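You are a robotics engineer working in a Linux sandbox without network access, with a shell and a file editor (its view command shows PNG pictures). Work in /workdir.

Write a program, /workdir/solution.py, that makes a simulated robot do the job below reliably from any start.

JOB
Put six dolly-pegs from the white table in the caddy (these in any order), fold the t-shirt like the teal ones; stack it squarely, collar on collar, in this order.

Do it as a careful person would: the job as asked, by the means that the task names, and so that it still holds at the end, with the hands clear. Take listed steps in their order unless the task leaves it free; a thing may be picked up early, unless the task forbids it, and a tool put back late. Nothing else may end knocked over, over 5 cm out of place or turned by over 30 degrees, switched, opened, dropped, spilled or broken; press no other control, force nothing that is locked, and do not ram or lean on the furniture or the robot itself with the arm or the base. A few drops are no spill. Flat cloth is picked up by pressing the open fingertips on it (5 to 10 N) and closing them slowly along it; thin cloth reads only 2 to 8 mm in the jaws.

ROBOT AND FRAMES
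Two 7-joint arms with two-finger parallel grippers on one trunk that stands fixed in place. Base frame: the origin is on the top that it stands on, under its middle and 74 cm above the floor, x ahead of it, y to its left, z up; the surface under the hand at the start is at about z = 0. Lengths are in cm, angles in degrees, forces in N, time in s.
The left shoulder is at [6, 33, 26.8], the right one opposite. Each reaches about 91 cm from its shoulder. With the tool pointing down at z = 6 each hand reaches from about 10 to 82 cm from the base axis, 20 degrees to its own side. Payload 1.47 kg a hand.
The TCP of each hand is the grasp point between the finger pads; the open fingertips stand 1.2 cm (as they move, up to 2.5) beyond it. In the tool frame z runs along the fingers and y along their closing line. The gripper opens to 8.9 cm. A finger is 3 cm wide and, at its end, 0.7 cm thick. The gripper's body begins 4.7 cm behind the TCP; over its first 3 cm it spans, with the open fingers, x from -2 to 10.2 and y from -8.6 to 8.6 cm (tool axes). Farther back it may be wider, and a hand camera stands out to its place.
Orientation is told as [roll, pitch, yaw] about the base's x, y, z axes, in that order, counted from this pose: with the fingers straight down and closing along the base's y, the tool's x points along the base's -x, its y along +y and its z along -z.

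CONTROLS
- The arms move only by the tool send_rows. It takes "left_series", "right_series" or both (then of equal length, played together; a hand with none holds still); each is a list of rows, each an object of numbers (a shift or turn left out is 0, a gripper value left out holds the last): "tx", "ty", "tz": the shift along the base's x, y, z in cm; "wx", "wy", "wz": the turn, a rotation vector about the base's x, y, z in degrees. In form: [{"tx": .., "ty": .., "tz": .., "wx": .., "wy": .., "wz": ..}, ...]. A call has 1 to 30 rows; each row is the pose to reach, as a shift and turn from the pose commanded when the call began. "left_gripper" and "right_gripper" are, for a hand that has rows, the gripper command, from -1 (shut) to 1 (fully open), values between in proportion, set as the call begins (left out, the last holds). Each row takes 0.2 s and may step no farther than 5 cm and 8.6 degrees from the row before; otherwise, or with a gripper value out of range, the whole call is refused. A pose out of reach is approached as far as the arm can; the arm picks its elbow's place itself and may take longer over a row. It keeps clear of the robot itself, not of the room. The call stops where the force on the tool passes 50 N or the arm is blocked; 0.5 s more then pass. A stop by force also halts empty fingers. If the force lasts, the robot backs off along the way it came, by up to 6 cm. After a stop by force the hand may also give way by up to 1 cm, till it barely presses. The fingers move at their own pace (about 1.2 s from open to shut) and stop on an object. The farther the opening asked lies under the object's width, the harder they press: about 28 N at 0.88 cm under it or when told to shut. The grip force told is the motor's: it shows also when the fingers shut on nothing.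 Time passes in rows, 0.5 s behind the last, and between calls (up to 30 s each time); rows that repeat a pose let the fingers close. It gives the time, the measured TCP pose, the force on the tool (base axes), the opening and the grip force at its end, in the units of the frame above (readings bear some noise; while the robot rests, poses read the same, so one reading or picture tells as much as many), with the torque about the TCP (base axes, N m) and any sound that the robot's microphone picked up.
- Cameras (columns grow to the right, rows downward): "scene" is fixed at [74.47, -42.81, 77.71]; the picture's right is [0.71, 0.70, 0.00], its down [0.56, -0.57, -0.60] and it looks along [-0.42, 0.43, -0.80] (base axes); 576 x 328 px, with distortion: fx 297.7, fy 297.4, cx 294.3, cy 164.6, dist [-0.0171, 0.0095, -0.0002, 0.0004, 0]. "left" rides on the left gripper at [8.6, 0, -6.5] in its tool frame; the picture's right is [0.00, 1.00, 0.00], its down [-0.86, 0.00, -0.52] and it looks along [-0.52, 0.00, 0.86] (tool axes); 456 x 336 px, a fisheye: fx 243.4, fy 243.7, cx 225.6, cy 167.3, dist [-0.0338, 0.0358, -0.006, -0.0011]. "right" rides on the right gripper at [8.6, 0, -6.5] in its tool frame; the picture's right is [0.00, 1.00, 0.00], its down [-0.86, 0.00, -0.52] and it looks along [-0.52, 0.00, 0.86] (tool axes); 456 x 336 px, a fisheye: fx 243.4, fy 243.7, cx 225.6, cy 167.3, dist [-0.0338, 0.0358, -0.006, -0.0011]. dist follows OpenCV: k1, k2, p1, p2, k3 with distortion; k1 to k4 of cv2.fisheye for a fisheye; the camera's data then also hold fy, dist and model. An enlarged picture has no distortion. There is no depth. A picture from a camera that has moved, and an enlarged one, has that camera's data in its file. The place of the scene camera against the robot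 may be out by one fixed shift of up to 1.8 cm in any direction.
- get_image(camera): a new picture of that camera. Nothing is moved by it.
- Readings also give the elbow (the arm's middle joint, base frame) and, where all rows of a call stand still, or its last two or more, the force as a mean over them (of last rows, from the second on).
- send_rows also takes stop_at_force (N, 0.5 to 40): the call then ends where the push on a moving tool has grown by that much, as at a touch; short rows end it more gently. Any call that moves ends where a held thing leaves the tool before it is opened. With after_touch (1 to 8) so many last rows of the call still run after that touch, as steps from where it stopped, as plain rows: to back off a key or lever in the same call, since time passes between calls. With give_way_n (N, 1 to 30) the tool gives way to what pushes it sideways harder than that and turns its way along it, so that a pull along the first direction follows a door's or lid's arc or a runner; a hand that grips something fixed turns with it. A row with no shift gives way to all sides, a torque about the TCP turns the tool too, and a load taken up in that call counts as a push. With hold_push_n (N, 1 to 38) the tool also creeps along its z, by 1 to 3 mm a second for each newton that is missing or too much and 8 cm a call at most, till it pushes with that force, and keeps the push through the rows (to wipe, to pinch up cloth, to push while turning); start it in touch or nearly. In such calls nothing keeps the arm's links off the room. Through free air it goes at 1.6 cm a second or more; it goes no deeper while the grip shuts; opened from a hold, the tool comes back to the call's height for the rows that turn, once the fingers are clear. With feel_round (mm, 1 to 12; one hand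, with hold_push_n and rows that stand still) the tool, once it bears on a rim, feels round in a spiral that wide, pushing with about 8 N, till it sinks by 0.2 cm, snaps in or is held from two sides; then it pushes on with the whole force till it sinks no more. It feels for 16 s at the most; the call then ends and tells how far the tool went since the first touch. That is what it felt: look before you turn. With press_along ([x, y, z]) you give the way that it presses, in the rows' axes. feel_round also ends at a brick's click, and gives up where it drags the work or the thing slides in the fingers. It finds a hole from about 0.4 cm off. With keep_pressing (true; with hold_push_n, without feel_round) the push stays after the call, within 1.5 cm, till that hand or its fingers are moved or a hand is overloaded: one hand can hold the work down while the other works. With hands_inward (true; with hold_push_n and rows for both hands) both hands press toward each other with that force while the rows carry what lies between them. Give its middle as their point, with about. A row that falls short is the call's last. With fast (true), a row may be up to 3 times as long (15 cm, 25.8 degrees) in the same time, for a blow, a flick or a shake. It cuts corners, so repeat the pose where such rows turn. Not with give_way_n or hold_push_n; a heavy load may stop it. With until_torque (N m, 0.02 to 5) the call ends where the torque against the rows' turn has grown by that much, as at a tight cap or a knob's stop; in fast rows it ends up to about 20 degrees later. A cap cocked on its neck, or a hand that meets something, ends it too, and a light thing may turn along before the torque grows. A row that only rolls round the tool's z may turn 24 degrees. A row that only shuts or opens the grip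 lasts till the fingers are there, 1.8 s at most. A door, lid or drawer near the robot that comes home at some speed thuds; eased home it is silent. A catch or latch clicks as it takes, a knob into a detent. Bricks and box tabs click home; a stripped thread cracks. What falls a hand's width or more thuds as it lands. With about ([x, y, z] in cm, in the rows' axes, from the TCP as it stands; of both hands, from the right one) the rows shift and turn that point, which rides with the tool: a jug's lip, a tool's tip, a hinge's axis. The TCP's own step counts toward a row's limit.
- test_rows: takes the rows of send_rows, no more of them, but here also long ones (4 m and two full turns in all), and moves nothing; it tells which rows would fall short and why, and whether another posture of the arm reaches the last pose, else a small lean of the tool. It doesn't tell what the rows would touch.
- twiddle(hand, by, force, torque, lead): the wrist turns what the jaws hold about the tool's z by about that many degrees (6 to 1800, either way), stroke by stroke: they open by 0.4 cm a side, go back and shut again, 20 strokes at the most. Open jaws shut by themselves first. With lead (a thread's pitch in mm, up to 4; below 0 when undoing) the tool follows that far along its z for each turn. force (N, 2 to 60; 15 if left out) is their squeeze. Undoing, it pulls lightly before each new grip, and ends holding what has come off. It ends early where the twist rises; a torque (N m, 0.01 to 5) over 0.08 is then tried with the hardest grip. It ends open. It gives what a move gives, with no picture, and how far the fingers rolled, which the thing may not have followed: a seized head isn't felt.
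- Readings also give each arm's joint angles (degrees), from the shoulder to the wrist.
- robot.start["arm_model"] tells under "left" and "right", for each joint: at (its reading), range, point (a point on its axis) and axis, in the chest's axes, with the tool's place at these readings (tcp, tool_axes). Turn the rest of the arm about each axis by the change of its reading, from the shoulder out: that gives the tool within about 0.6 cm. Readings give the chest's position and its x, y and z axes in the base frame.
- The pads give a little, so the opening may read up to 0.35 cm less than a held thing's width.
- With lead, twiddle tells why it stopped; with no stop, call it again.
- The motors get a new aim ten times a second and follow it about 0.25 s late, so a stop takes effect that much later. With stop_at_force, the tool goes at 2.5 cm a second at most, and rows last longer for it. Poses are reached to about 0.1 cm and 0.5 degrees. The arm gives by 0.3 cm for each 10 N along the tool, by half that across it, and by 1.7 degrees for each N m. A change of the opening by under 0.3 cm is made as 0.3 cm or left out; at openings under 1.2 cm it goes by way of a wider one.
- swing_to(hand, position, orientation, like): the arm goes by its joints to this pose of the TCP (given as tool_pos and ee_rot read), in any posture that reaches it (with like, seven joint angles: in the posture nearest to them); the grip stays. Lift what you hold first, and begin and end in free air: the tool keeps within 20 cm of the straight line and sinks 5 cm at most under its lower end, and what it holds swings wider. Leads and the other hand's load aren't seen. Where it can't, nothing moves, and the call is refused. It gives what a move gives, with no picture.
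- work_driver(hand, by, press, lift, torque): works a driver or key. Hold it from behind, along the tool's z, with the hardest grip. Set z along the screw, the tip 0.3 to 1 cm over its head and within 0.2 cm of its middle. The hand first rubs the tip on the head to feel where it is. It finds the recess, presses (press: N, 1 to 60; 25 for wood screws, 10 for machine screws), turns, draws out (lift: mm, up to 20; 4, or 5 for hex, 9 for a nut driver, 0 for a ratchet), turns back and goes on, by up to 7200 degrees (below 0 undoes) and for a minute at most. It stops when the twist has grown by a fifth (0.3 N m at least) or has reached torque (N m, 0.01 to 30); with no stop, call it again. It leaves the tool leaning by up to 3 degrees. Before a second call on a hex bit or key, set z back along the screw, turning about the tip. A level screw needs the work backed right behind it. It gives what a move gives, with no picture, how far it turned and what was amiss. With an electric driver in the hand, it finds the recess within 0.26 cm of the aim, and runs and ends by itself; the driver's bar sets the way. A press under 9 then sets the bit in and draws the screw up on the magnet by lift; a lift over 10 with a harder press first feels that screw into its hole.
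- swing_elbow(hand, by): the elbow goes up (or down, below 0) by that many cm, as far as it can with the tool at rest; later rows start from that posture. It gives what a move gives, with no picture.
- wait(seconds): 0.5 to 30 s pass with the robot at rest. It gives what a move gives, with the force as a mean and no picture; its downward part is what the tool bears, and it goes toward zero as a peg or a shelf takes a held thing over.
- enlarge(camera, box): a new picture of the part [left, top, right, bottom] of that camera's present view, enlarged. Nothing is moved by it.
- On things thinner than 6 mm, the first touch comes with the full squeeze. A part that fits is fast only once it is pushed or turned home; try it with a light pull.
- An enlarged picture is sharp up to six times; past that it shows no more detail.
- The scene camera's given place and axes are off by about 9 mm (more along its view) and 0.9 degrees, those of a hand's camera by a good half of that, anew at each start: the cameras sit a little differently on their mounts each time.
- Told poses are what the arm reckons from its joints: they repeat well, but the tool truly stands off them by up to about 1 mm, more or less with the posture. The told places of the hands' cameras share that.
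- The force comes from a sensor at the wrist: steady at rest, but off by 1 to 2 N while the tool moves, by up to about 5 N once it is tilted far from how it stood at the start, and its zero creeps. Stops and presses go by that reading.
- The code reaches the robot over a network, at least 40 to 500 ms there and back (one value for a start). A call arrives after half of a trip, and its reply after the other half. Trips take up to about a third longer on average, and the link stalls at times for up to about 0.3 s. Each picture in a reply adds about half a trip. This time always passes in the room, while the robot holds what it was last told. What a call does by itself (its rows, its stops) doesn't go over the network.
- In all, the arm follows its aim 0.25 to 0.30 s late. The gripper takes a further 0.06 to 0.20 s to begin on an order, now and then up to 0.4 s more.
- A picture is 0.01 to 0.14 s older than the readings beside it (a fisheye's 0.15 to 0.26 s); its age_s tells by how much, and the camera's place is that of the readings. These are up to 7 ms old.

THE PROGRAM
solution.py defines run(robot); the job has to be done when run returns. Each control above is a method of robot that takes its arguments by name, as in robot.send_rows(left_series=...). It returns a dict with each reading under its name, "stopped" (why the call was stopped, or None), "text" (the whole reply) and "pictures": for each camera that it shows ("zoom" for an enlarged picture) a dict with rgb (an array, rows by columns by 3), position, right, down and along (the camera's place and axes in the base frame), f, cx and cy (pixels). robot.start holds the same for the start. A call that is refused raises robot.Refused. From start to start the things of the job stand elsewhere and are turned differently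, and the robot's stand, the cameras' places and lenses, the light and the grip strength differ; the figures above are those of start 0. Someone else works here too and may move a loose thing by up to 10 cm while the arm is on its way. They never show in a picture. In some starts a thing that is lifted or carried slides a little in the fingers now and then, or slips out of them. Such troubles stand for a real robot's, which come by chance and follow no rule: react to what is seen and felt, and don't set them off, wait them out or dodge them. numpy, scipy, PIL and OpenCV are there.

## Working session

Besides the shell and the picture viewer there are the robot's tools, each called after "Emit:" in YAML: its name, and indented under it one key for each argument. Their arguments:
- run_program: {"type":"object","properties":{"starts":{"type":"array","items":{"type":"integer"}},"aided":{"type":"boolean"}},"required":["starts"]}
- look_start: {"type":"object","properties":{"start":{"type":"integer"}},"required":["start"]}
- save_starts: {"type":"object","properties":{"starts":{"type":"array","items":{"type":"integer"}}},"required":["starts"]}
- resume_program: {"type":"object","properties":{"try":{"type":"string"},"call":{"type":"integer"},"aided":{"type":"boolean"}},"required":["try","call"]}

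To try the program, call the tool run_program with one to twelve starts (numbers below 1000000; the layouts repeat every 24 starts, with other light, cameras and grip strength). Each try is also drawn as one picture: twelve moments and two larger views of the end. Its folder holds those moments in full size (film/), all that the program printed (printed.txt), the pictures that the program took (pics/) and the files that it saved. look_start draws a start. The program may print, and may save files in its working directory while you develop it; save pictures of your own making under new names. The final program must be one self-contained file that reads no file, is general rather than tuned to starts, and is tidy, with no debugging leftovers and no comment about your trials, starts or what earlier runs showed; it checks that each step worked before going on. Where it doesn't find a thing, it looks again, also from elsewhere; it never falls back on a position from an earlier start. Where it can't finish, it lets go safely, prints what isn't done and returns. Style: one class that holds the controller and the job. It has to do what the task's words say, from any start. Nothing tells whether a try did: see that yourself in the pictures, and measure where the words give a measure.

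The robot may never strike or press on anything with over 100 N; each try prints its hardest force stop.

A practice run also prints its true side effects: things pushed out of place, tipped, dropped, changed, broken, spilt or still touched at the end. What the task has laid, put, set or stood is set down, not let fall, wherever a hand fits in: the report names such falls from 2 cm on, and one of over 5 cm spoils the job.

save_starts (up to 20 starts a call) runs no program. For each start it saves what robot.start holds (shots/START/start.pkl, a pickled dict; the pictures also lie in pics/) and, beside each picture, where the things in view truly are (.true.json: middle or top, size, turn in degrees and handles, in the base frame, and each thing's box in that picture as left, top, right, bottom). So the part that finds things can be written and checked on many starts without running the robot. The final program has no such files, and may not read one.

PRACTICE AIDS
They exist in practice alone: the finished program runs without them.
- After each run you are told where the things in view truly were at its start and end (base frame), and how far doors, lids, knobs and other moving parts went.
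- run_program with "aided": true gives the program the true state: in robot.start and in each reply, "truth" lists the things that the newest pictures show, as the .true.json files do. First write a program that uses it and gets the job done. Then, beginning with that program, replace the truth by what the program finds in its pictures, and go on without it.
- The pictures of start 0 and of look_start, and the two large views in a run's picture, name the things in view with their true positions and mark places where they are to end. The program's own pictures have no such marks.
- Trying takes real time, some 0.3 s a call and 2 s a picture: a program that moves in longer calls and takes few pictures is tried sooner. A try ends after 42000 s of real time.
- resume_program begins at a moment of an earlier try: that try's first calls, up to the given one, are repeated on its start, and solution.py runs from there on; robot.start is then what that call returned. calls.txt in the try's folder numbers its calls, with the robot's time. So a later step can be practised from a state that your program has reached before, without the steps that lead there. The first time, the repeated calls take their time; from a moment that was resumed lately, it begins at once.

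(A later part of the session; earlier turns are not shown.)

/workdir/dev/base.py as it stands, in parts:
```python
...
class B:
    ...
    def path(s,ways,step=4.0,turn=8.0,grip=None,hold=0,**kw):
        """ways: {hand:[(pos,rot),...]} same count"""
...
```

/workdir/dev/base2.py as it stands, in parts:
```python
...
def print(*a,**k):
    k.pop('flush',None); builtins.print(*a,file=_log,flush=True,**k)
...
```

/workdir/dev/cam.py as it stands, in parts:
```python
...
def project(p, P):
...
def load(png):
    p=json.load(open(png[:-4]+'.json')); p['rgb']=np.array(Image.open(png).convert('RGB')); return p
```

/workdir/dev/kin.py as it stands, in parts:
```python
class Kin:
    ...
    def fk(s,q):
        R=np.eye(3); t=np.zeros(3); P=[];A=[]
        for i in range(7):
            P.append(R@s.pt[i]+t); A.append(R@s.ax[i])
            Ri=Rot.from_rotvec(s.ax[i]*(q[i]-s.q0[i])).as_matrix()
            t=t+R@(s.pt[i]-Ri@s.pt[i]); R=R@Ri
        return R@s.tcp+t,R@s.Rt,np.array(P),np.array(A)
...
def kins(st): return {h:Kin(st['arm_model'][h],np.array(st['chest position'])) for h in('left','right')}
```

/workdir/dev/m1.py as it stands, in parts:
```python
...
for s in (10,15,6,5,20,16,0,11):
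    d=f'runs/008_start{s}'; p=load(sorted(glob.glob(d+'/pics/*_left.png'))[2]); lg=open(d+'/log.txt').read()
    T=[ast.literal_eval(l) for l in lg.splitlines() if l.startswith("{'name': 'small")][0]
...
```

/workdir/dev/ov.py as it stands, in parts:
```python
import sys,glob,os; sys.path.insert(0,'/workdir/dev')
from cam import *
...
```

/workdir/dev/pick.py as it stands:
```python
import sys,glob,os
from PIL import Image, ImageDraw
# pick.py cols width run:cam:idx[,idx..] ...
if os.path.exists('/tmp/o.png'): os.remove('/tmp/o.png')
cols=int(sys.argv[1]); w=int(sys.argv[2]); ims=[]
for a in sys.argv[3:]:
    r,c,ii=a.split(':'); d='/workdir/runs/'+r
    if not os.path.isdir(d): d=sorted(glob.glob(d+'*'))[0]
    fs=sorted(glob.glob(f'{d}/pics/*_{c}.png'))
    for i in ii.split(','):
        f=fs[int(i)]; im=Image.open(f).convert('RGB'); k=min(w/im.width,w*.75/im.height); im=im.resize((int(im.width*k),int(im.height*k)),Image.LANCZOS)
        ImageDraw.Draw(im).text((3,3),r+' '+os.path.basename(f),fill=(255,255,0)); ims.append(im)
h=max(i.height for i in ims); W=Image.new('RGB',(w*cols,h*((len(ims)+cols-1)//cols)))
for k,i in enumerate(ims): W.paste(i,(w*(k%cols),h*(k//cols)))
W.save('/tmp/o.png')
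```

View /workdir/runs/010_start6/film.png

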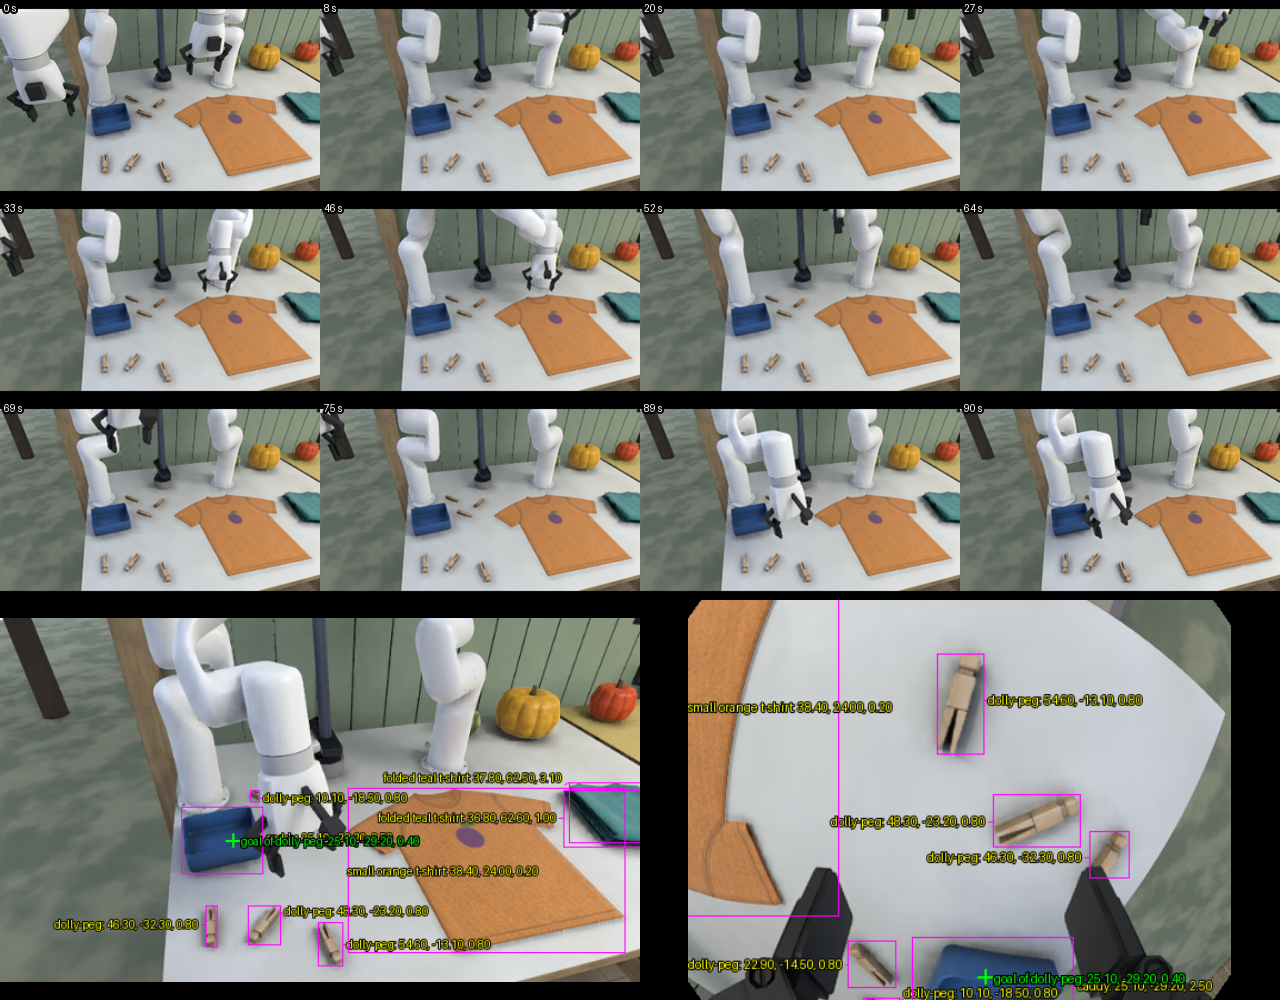

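```bash
cd /workdir; for s in 1 12 13 3 4 6; do grep -B1 blocked runs/010_start$s/log.txt | head -1; done; cat > /tmp/a.py <<'EOF'
import sys,glob,pickle,re; sys.path.insert(0,'/workdir/dev')
exec(open('/workdir/dev/cam.py').read()); exec(open('/workdir/dev/base.py').read()); exec(open('/workdir/dev/kin.py').read())
for d in sorted(glob.glob('/workdir/runs/010_*')):
    T,V,st=pickle.load(open(d+'/data.pkl','rb')); K=kins(st); ls=open(d+'/log.txt').read().split('\n'); out=[]
    for i,l in enumerate(ls):
        if l.startswith('swing'):
            q=np.array(eval(l[l.rindex('['):])); 
            h='right' if i==0 else None
            x={hh:K[hh].fk(np.radians(q)) for hh in K}
            if ls[i+1].startswith('['):
                pl=eval(re.search(r'\| l (\[.*?\])',ls[i+1]).group(1)); h='left' if np.linalg.norm(x['left'][0]-pl)<2 else 'right'
                P=x[h][2]; out.append((P[2][0],h[0],P[2].round(),P[3].round(),'BLOCK' if 'blocked' in ls[i+1] else ''))
    out.sort(key=lambda t:t[0]); print(d[-8:],*[o[1:] for o in out[:3]])
EOF
python3 /tmp/a.py | sed 's/array//g'; python3 dev/pick.py 4 456 010_start6:right:7,9,11,13 010_start6:left:1,3 010_start17:right:7,9,11,13 010_start17:left:1,3
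```

```text
swing [ 25. -73.  -0. 161.   0.  77.  -0.] [-1.9, -58.0, 2.7, 146.1, 1.7, 80.8, -1.9]
swing [ 14. -72.  -0. 161.  -0.  77.   0.] [-2.3, -58.3, 0.2, 149.1, -0.1, 77.8, 0.4]
swing [ 17. -69.  -0. 160.   0.  74.  -0.] [-1.6, -58.9, 3.1, 149.8, 2.1, 77.0, -1.8]
swing [ 53. -64.   0. 159.  -0.  70.   0.] [21.8, -48.2, 1.1, 143.1, 0.3, 74.7, -0.5]
swing [ 72. -73.  -0. 161.   0.  77.  -0.] [32.0, -53.3, 1.7, 144.0, 0.1, 79.4, -0.5]
swing [ 11. -72.  -0. 161.   0.  77.  -0.] [-0.5, -64.8, 2.1, 153.2, 1.6, 78.8, -1.4]
0_start0 ('l', ([-18.,  22.,  39.]), ([-16.,  23.,  44.]), '') ('r', ([-16., -44.,  43.]), ([-13., -43.,  47.]), '') ('l', ([-13.,  40.,  48.]), ([-9., 39., 52.]), '')
0_start1 ('r', ([-19., -32.,  42.]), ([-16., -32.,  47.]), 'BLOCK') ('r', ([-18., -27.,  43.]), ([-15., -28.,  47.]), '') ('l', ([-17.,  33.,  45.]), ([-13.,  33.,  49.]), '')
_start12 ('r', ([-19., -32.,  42.]), ([-16., -32.,  47.]), 'BLOCK') ('l', ([-18.,  30.,  44.]), ([-15.,  31.,  48.]), '') ('r', ([-13., -35.,  49.]), ([ -9., -35.,  53.]), '')
_start13 ('r', ([-19., -32.,  42.]), ([-16., -32.,  46.]), 'BLOCK') ('l', ([-18.,  30.,  43.]), ([-15.,  31.,  47.]), '') ('r', ([-16., -23.,  43.]), ([-14., -24.,  47.]), '')
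_start17 ('l', ([-17.,  25.,  43.]), ([-14.,  26.,  48.]), '') ('l', ([-10.,  47.,  48.]), ([-7., 44., 51.]), '') ('r', ([ -9., -43.,  50.]), ([ -6., -41.,  53.]), '')
0_start2 ('l', ([-18.,  22.,  39.]), ([-16.,  23.,  44.]), '') ('l', ([-13.,  40.,  48.]), ([-9., 39., 52.]), '') ('l', ([-11.,  25.,  49.]), ([-8., 27., 53.]), '')
_start21 ('r', ([-21., -28.,  36.]), ([-20., -28.,  41.]), '') ('l', ([-18.,  18.,  35.]), ([-17.,  19.,  40.]), '') ('l', ([-10.,  46.,  48.]), ([-7., 44., 52.]), '')
0_start3 ('l', ([-18.,  27.,  43.]), ([-15.,  28.,  47.]), '') ('r', ([-14., -41.,  46.]), ([-11., -40.,  50.]), 'BLOCK') ('l', ([-10.,  38.,  51.]), ([-5., 37., 54.]), '')
0_start4 ('r', ([-17., -36.,  44.]), ([-14., -35.,  49.]), '') ('l', ([-17.,  30.,  45.]), ([-14.,  31.,  49.]), '') ('r', ([-14., -45.,  44.]), ([-11., -44.,  49.]), 'BLOCK')
0_start5 ('l', ([-18.,  22.,  39.]), ([-16.,  23.,  44.]), '') ('r', ([-15., -34.,  47.]), ([-12., -34.,  51.]), '') ('l', ([-13.,  40.,  48.]), ([-9., 38., 52.]), '')
0_start6 ('r', ([-21., -33.,  39.]), ([-18., -33.,  44.]), 'BLOCK') ('l', ([-18.,  19.,  38.]), ([-16.,  20.,  43.]), '') ('l', ([-14.,  41.,  47.]), ([-10.,  39.,  51.]), '')
0_start8 ('l', ([-19.,  25.,  40.]), ([-17.,  26.,  45.]), '') ('r', ([-17., -42.,  43.]), ([-14., -41.,  47.]), '') ('l', ([-11.,  39.,  50.]), ([-8., 38., 53.]), '')
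```

View /tmp/o.png

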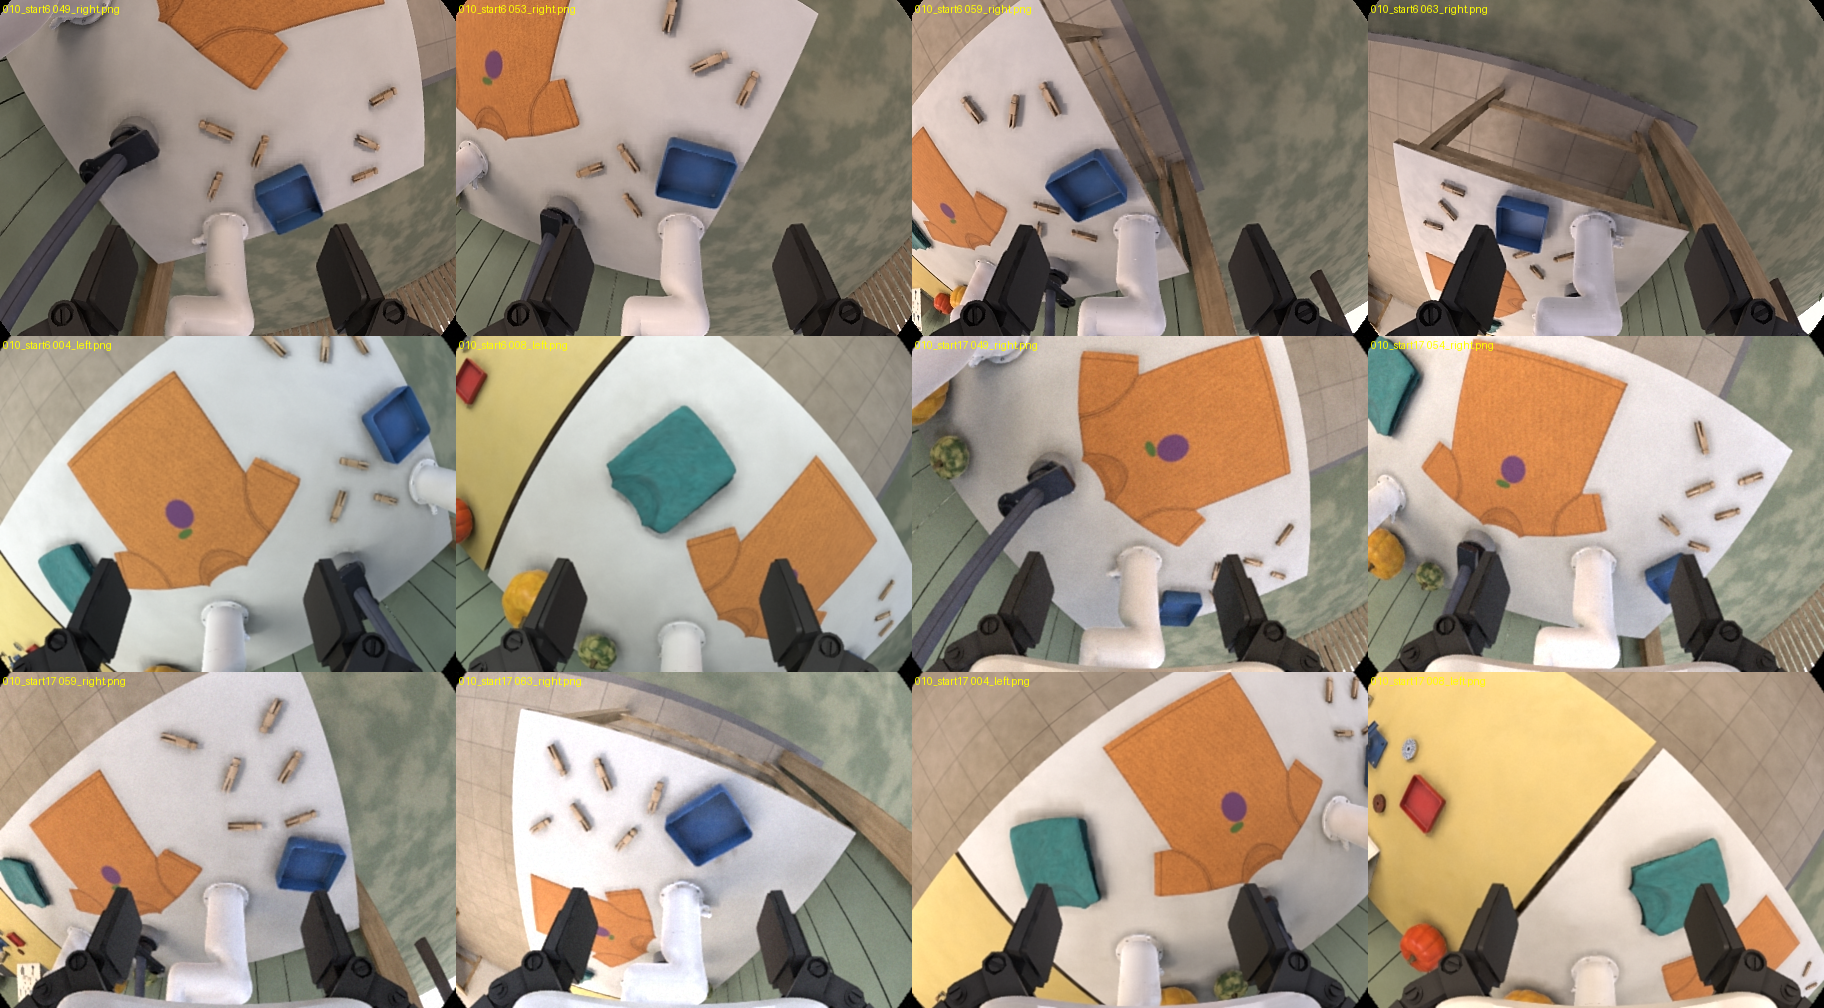

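```bash
cd /workdir; cat > /tmp/b.py <<'EOF'
import sys,glob,pickle,re; sys.path.insert(0,'/workdir/dev')
from cam import *
def white(rgb):
    p=rgb[:200:3,::3].reshape(-1,3).astype(float); s=1-p.min(1)/(p.max(1)+1); p=p[s<.28]
    b=p.sum(1); return np.median(p[b>=np.percentile(b,60)],0)
acc={}
for d in sorted(glob.glob('/workdir/runs/010_*')):
    T,V,st=pickle.load(open(d+'/data.pkl','rb')); row={}
    for tag,h,p in V:
        w=white(p['rgb']); im=cv2.GaussianBlur(p['rgb'],(0,0),.8).astype(float)
        row.setdefault('w'+h,[]).append(w)
        for t in T:
            if 'centre' not in t: continue
            pts={}
            if 'orange' in t['name']:
                n=np.array(t['neck']); a=np.array(t['centre'])-n; a/=np.linalg.norm(a); pts={'orange':n+a*32,'plum':n+a*17.5}
            elif 'teal' in t['name']: pts={'teal':[*t['centre'][:2],4.2]}
            elif 'peg' in t['name']: pts={'peg':[*t['centre'][:2],1.4]}
            else: pts={'caddy':[*t['centre'][:2],3]}
            for k,P in pts.items():
                u,v=project(p,P)
                if 20<u<436 and 10<v<200:
                    c=im[int(v),int(u)]; l=np.log((c+4)/(w+4)); row.setdefault(k,[]).append([l[0]-l[1],l[2]-l[1],l.mean()])
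    print(d[-7:],*[f"{k}{np.median(row[k],0).round(2 if k[0]!='w' else 0)}" for k in('wleft','wright','orange','plum','teal','peg','caddy')])
print(V[0][2].keys())
EOF
python3 /tmp/b.py; python3 dev/pick.py 3 600 010_start8:right:7,9,-3 010_start0:zoom:0 010_start8:zoom:0 010_start17:zoom:0
```

```text
_start0 wleft[198. 202. 198.] wright[177. 178. 175.] orange[ 0.39 -0.53 -0.46] plum[ 0.4   0.44 -0.74] teal[-0.61  0.02 -0.73] peg[ 0.12 -0.15 -0.37] caddy[-0.44  0.46 -0.86]
_start1 wleft[158. 151. 148.] wright[170. 173. 176.] orange[ 0.41 -0.53 -0.48] plum[ 0.4   0.43 -0.78] teal[-0.63  0.02 -0.83] peg[ 0.13 -0.16 -0.31] caddy[-0.44  0.43 -0.88]
start12 wleft[178. 179. 182.] wright[162. 166. 168.] orange[ 0.4  -0.52 -0.47] plum[ 0.4   0.43 -0.76] teal[-0.61  0.01 -0.7 ] peg[ 0.15 -0.18 -0.28] caddy[-0.43  0.44 -0.87]
start13 wleft[172. 166. 163.] wright[158. 166. 171.] orange[ 0.42 -0.53 -0.5 ] plum[ 0.41  0.43 -0.8 ] teal[-0.6   0.01 -0.71] peg[ 0.12 -0.15 -0.3 ] caddy[-0.44  0.44 -0.87]
start17 wleft[224. 213. 206.] wright[232. 223. 217.] orange[ 0.4  -0.54 -0.51] plum[ 0.41  0.44 -0.8 ] teal[-0.59  0.01 -0.73] peg[ 0.13 -0.17 -0.34] caddy[-0.38  0.42 -0.89]
_start2 wleft[189. 186. 187.] wright[158. 162. 167.] orange[ 0.41 -0.54 -0.48] plum[ 0.4   0.44 -0.77] teal[-0.61  0.02 -0.75] peg[ 0.15 -0.18 -0.31] caddy[-0.41  0.43 -0.82]
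start21 wleft[186. 185. 191.] wright[185. 184. 185.] orange[ 0.4  -0.53 -0.5 ] plum[ 0.41  0.46 -0.78] teal[-0.59  0.02 -0.71] peg[ 0.13 -0.15 -0.41] caddy[-0.45  0.45 -0.84]
_start3 wleft[188. 191. 193.] wright[203. 200. 201.] orange[ 0.39 -0.54 -0.47] plum[ 0.41  0.44 -0.75] teal[-0.63  0.02 -0.73] peg[ 0.13 -0.16 -0.28] caddy[-0.41  0.42 -0.9 ]
_start4 wleft[146. 148. 150.] wright[166. 159. 157.] orange[ 0.43 -0.53 -0.49] plum[ 0.41  0.44 -0.78] teal[-0.63  0.02 -0.76] peg[ 0.15 -0.18 -0.3 ] caddy[-0.4   0.43 -1.09]
_start5 wleft[185. 182. 176.] wright[162. 156. 155.] orange[ 0.41 -0.54 -0.48] plum[ 0.4   0.44 -0.77] teal[-0.61  0.02 -0.71] peg[ 0.15 -0.18 -0.39] caddy[-0.41  0.45 -0.79]
_start6 wleft[220. 224. 220.] wright[204. 188. 182.] orange[ 0.39 -0.53 -0.47] plum[ 0.4   0.43 -0.75] teal[-0.62  0.01 -0.76] peg[ 0.14 -0.17 -0.37] caddy[-0.42  0.45 -0.86]
_start8 wleft[208. 211. 207.] wright[196. 209. 222.] orange[ 0.39 -0.53 -0.48] plum[ 0.4   0.41 -0.76] teal[-0.63  0.03 -0.76] peg[ 0.11 -0.12 -0.36] caddy[-0.45  0.45 -1.  ]
dict_keys(['position', 'right', 'down', 'along', 'f', 'cx', 'cy', 'fy', 'dist', 'model', 'age_s', 'rgb'])
```

View /tmp/o.png

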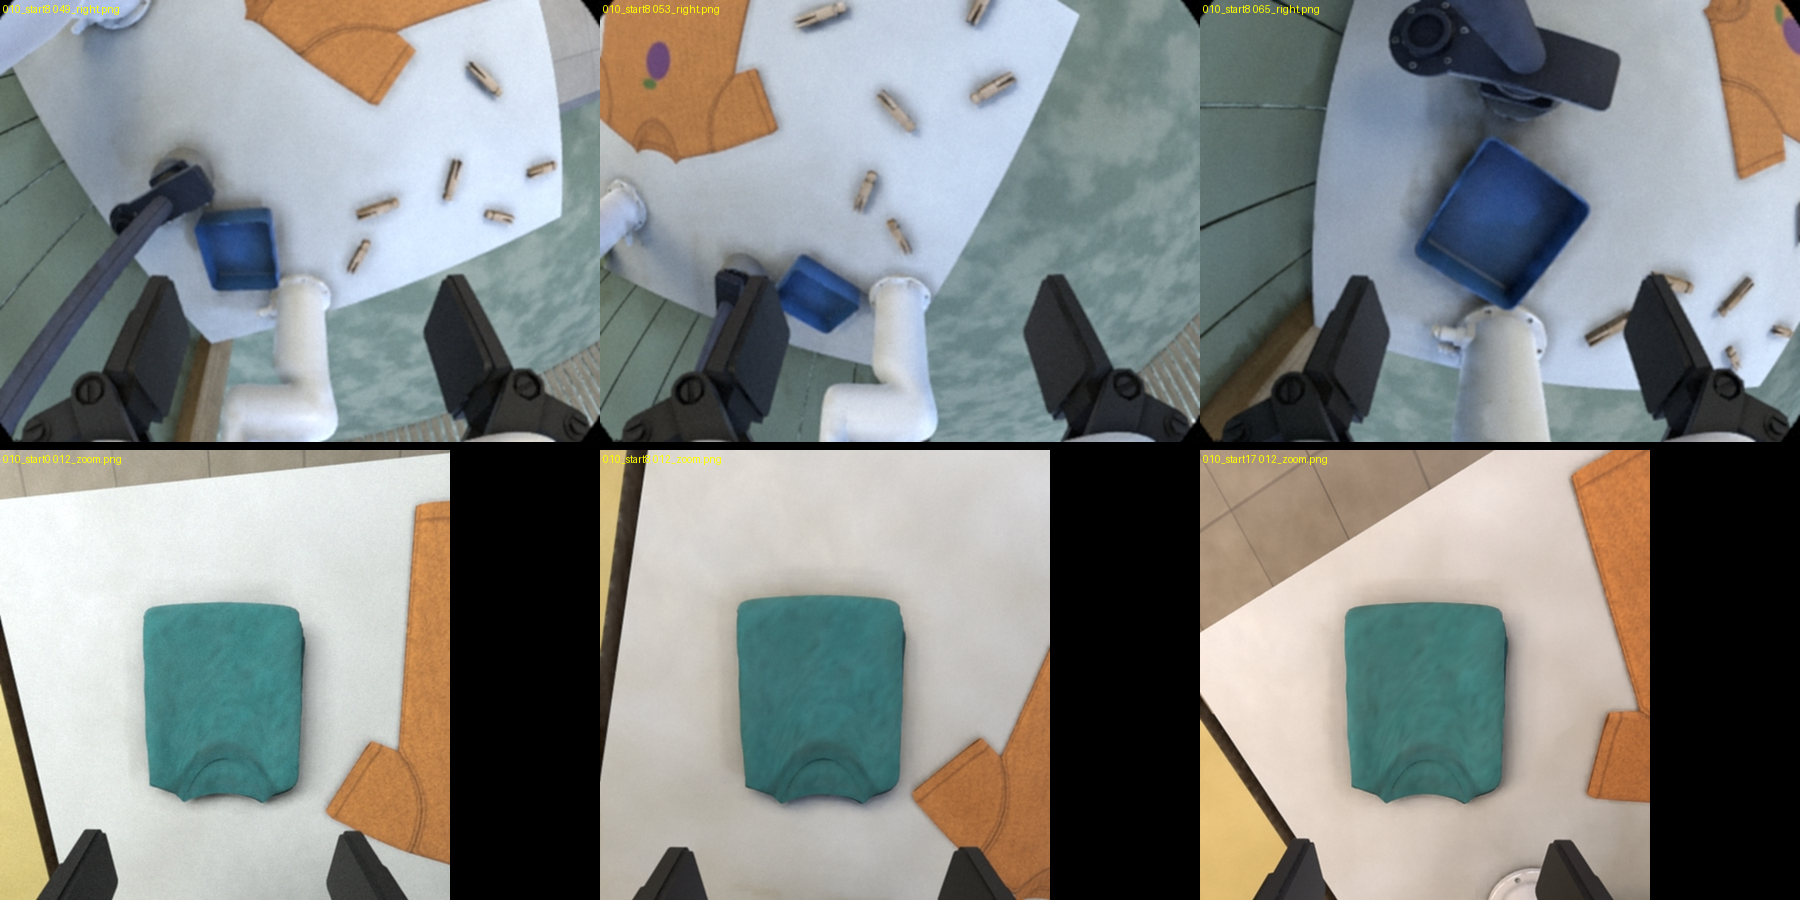

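```bash
cd /workdir; for d in runs/009_*; do grep -E "shut|hang|lay" $d/log.txt | head -3 | grep -oE "w[0-9.]+ g[0-9.]+" | tr '\n' ' '; grep -oE "'corners': .*'top_z': [0-9.]+" $d/log.txt | head -1; done; cat > /tmp/c.py <<'EOF'
import sys,glob,pickle; sys.path.insert(0,'/workdir/dev')
from cam import *
T,V,st=pickle.load(open('/workdir/runs/010_start8/data.pkl','rb')); ims=[]
vs=[v for v in V if v[0]=='rsurvey'][:3:2]+[v for v in V if v[0]=='caddy']+[v for v in V if v[0]=='shirt']
for tag,h,p in vs:
    im=cv2.resize(p['rgb'],None,fx=2,fy=2)
    for z in range(0,60,10):
        u,v=project(p,[0,0,z])*2; cv2.circle(im,(int(u),int(v)),3,(255,0,0),-1); cv2.putText(im,str(z),(int(u)+4,int(v)),0,.5,(255,255,0))
    for x in(-10,-5,5,10):
        u,v=project(p,[x,0,12])*2; cv2.circle(im,(int(u),int(v)),3,(0,255,0),-1)
    for z in(0,10,20,27):
      for a in range(0,360,30):
        u,v=project(p,[6+5*np.cos(np.radians(a)),-33+5*np.sin(np.radians(a)),z])*2; cv2.circle(im,(int(u),int(v)),2,(255,0,255),-1)
    ims.append(im)
Image.fromarray(np.vstack([np.hstack(ims[:2]),np.hstack(ims[2:])])).save('/tmp/o.png')
EOF
python3 /tmp/c.py
```

```text
w0.41 g27.7 w0.37 g27.8 w0.41 g27.8 w0.33 g28.0 w0.41 g27.7 w0.33 g28.3 'corners': [[63.9, 28.4, 2.3], [52.1, 43.6, 0.2], [19.8, 16.9, 0.7], [32.1, 2.0, 1.2]], 'top_z': 2.6
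w0.65 g3.5 w0.36 g28.0 w0.32 g28.4 w0.36 g28.1 w0.32 g27.8 w0.36 g27.6 'corners': [[64.2, 29.7, 1.0], [52.5, 44.1, 0.2], [19.8, 17.0, 1.1], [32.2, 2.9, 1.2]], 'top_z': 2.1
w0.45 g25.5 w0.45 g6.9 w0.38 g24.9 w0.38 g6.4 w0.38 g25.1 w0.38 g6.5 'corners': [[69.5, 23.6, 1.0], [57.0, 38.3, 1.1], [25.3, 10.2, 0.9], [37.5, -2.9, 1.0]], 'top_z': 2.3
w0.44 g28.4 w0.54 g3.2 w0.41 g27.4 w0.31 g27.8 w0.37 g27.8 w0.31 g28.4 'corners': [[69.1, 23.8, 0.9], [57.0, 38.1, 1.1], [25.6, 10.0, 0.6], [37.4, -3.1, 1.0]], 'top_z': 2.4
w0.41 g21.8 w0.43 g5.7 w0.41 g21.7 w0.43 g4.6 w0.41 g21.4 w0.43 g4.9 'corners': [[63.7, 23.6, 0.4], [52.0, 37.5, 0.2], [20.0, 8.9, 1.0], [31.9, -3.3, 1.1]], 'top_z': 2.4
w0.43 g9.0 w0.35 g27.5 w0.41 g7.9 w0.35 g27.9 w0.41 g8.5 w0.35 g28.1 'corners': [[68.8, 24.1, 1.5], [56.3, 38.4, 0.2], [24.1, 11.4, 0.8], [37.1, -3.1, 1.2]], 'top_z': 2.1
w0.4 g27.1 w0.36 g27.7 w0.4 g27.6 w0.32 g27.7 w0.4 g27.5 w0.32 g27.8 'corners': [[63.6, 25.1, 2.3], [51.6, 40.0, 1.1], [19.8, 11.8, 0.7], [31.8, -1.3, 1.1]], 'top_z': 2.9
w0.44 g27.4 w0.32 g28.3 w0.4 g28.5 w0.32 g28.1 w0.4 g27.8 w0.32 g28.1 'corners': [[71.5, 23.6, 0.7], [59.1, 38.7, 1.2], [26.8, 11.6, 1.3], [39.3, -2.5, 1.0]], 'top_z': 2.2
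w0.44 g24.9 w0.37 g25.0 w0.41 g25.3 w0.37 g24.9 w0.41 g24.7 w0.37 g24.5 'corners': [[64.6, 28.3, 0.9], [52.5, 43.3, 0.2], [20.0, 17.0, 0.7], [32.6, 2.0, 1.0]], 'top_z': 2.4
w0.41 g27.7 w0.44 g7.6 w0.41 g27.6 w0.41 g7.0 w0.41 g28.4 w0.41 g7.4 'corners': [[62.4, 28.4, 1.1], [50.1, 43.1, 1.2], [18.3, 15.1, 1.1], [30.5, 1.9, 0.9]], 'top_z': 2.5
w0.51 g5.5 w0.43 g7.4 w0.49 g4.8 w0.41 g6.1 w0.49 g5.2 w0.41 g6.2 'corners': [[69.4, 27.5, 1.2], [57.1, 42.1, 1.1], [25.5, 14.0, 0.8], [37.5, 1.0, 0.9]], 'top_z': 2.3
w0.39 g27.7 w0.44 g7.8 w0.39 g27.7 w0.39 g7.0 w0.39 g27.9 w0.39 g7.0 'corners': [[63.3, 23.7, 1.0], [50.9, 38.5, 1.1], [19.2, 10.6, 0.8], [31.2, -2.7, 1.0]], 'top_z': 2.3
```

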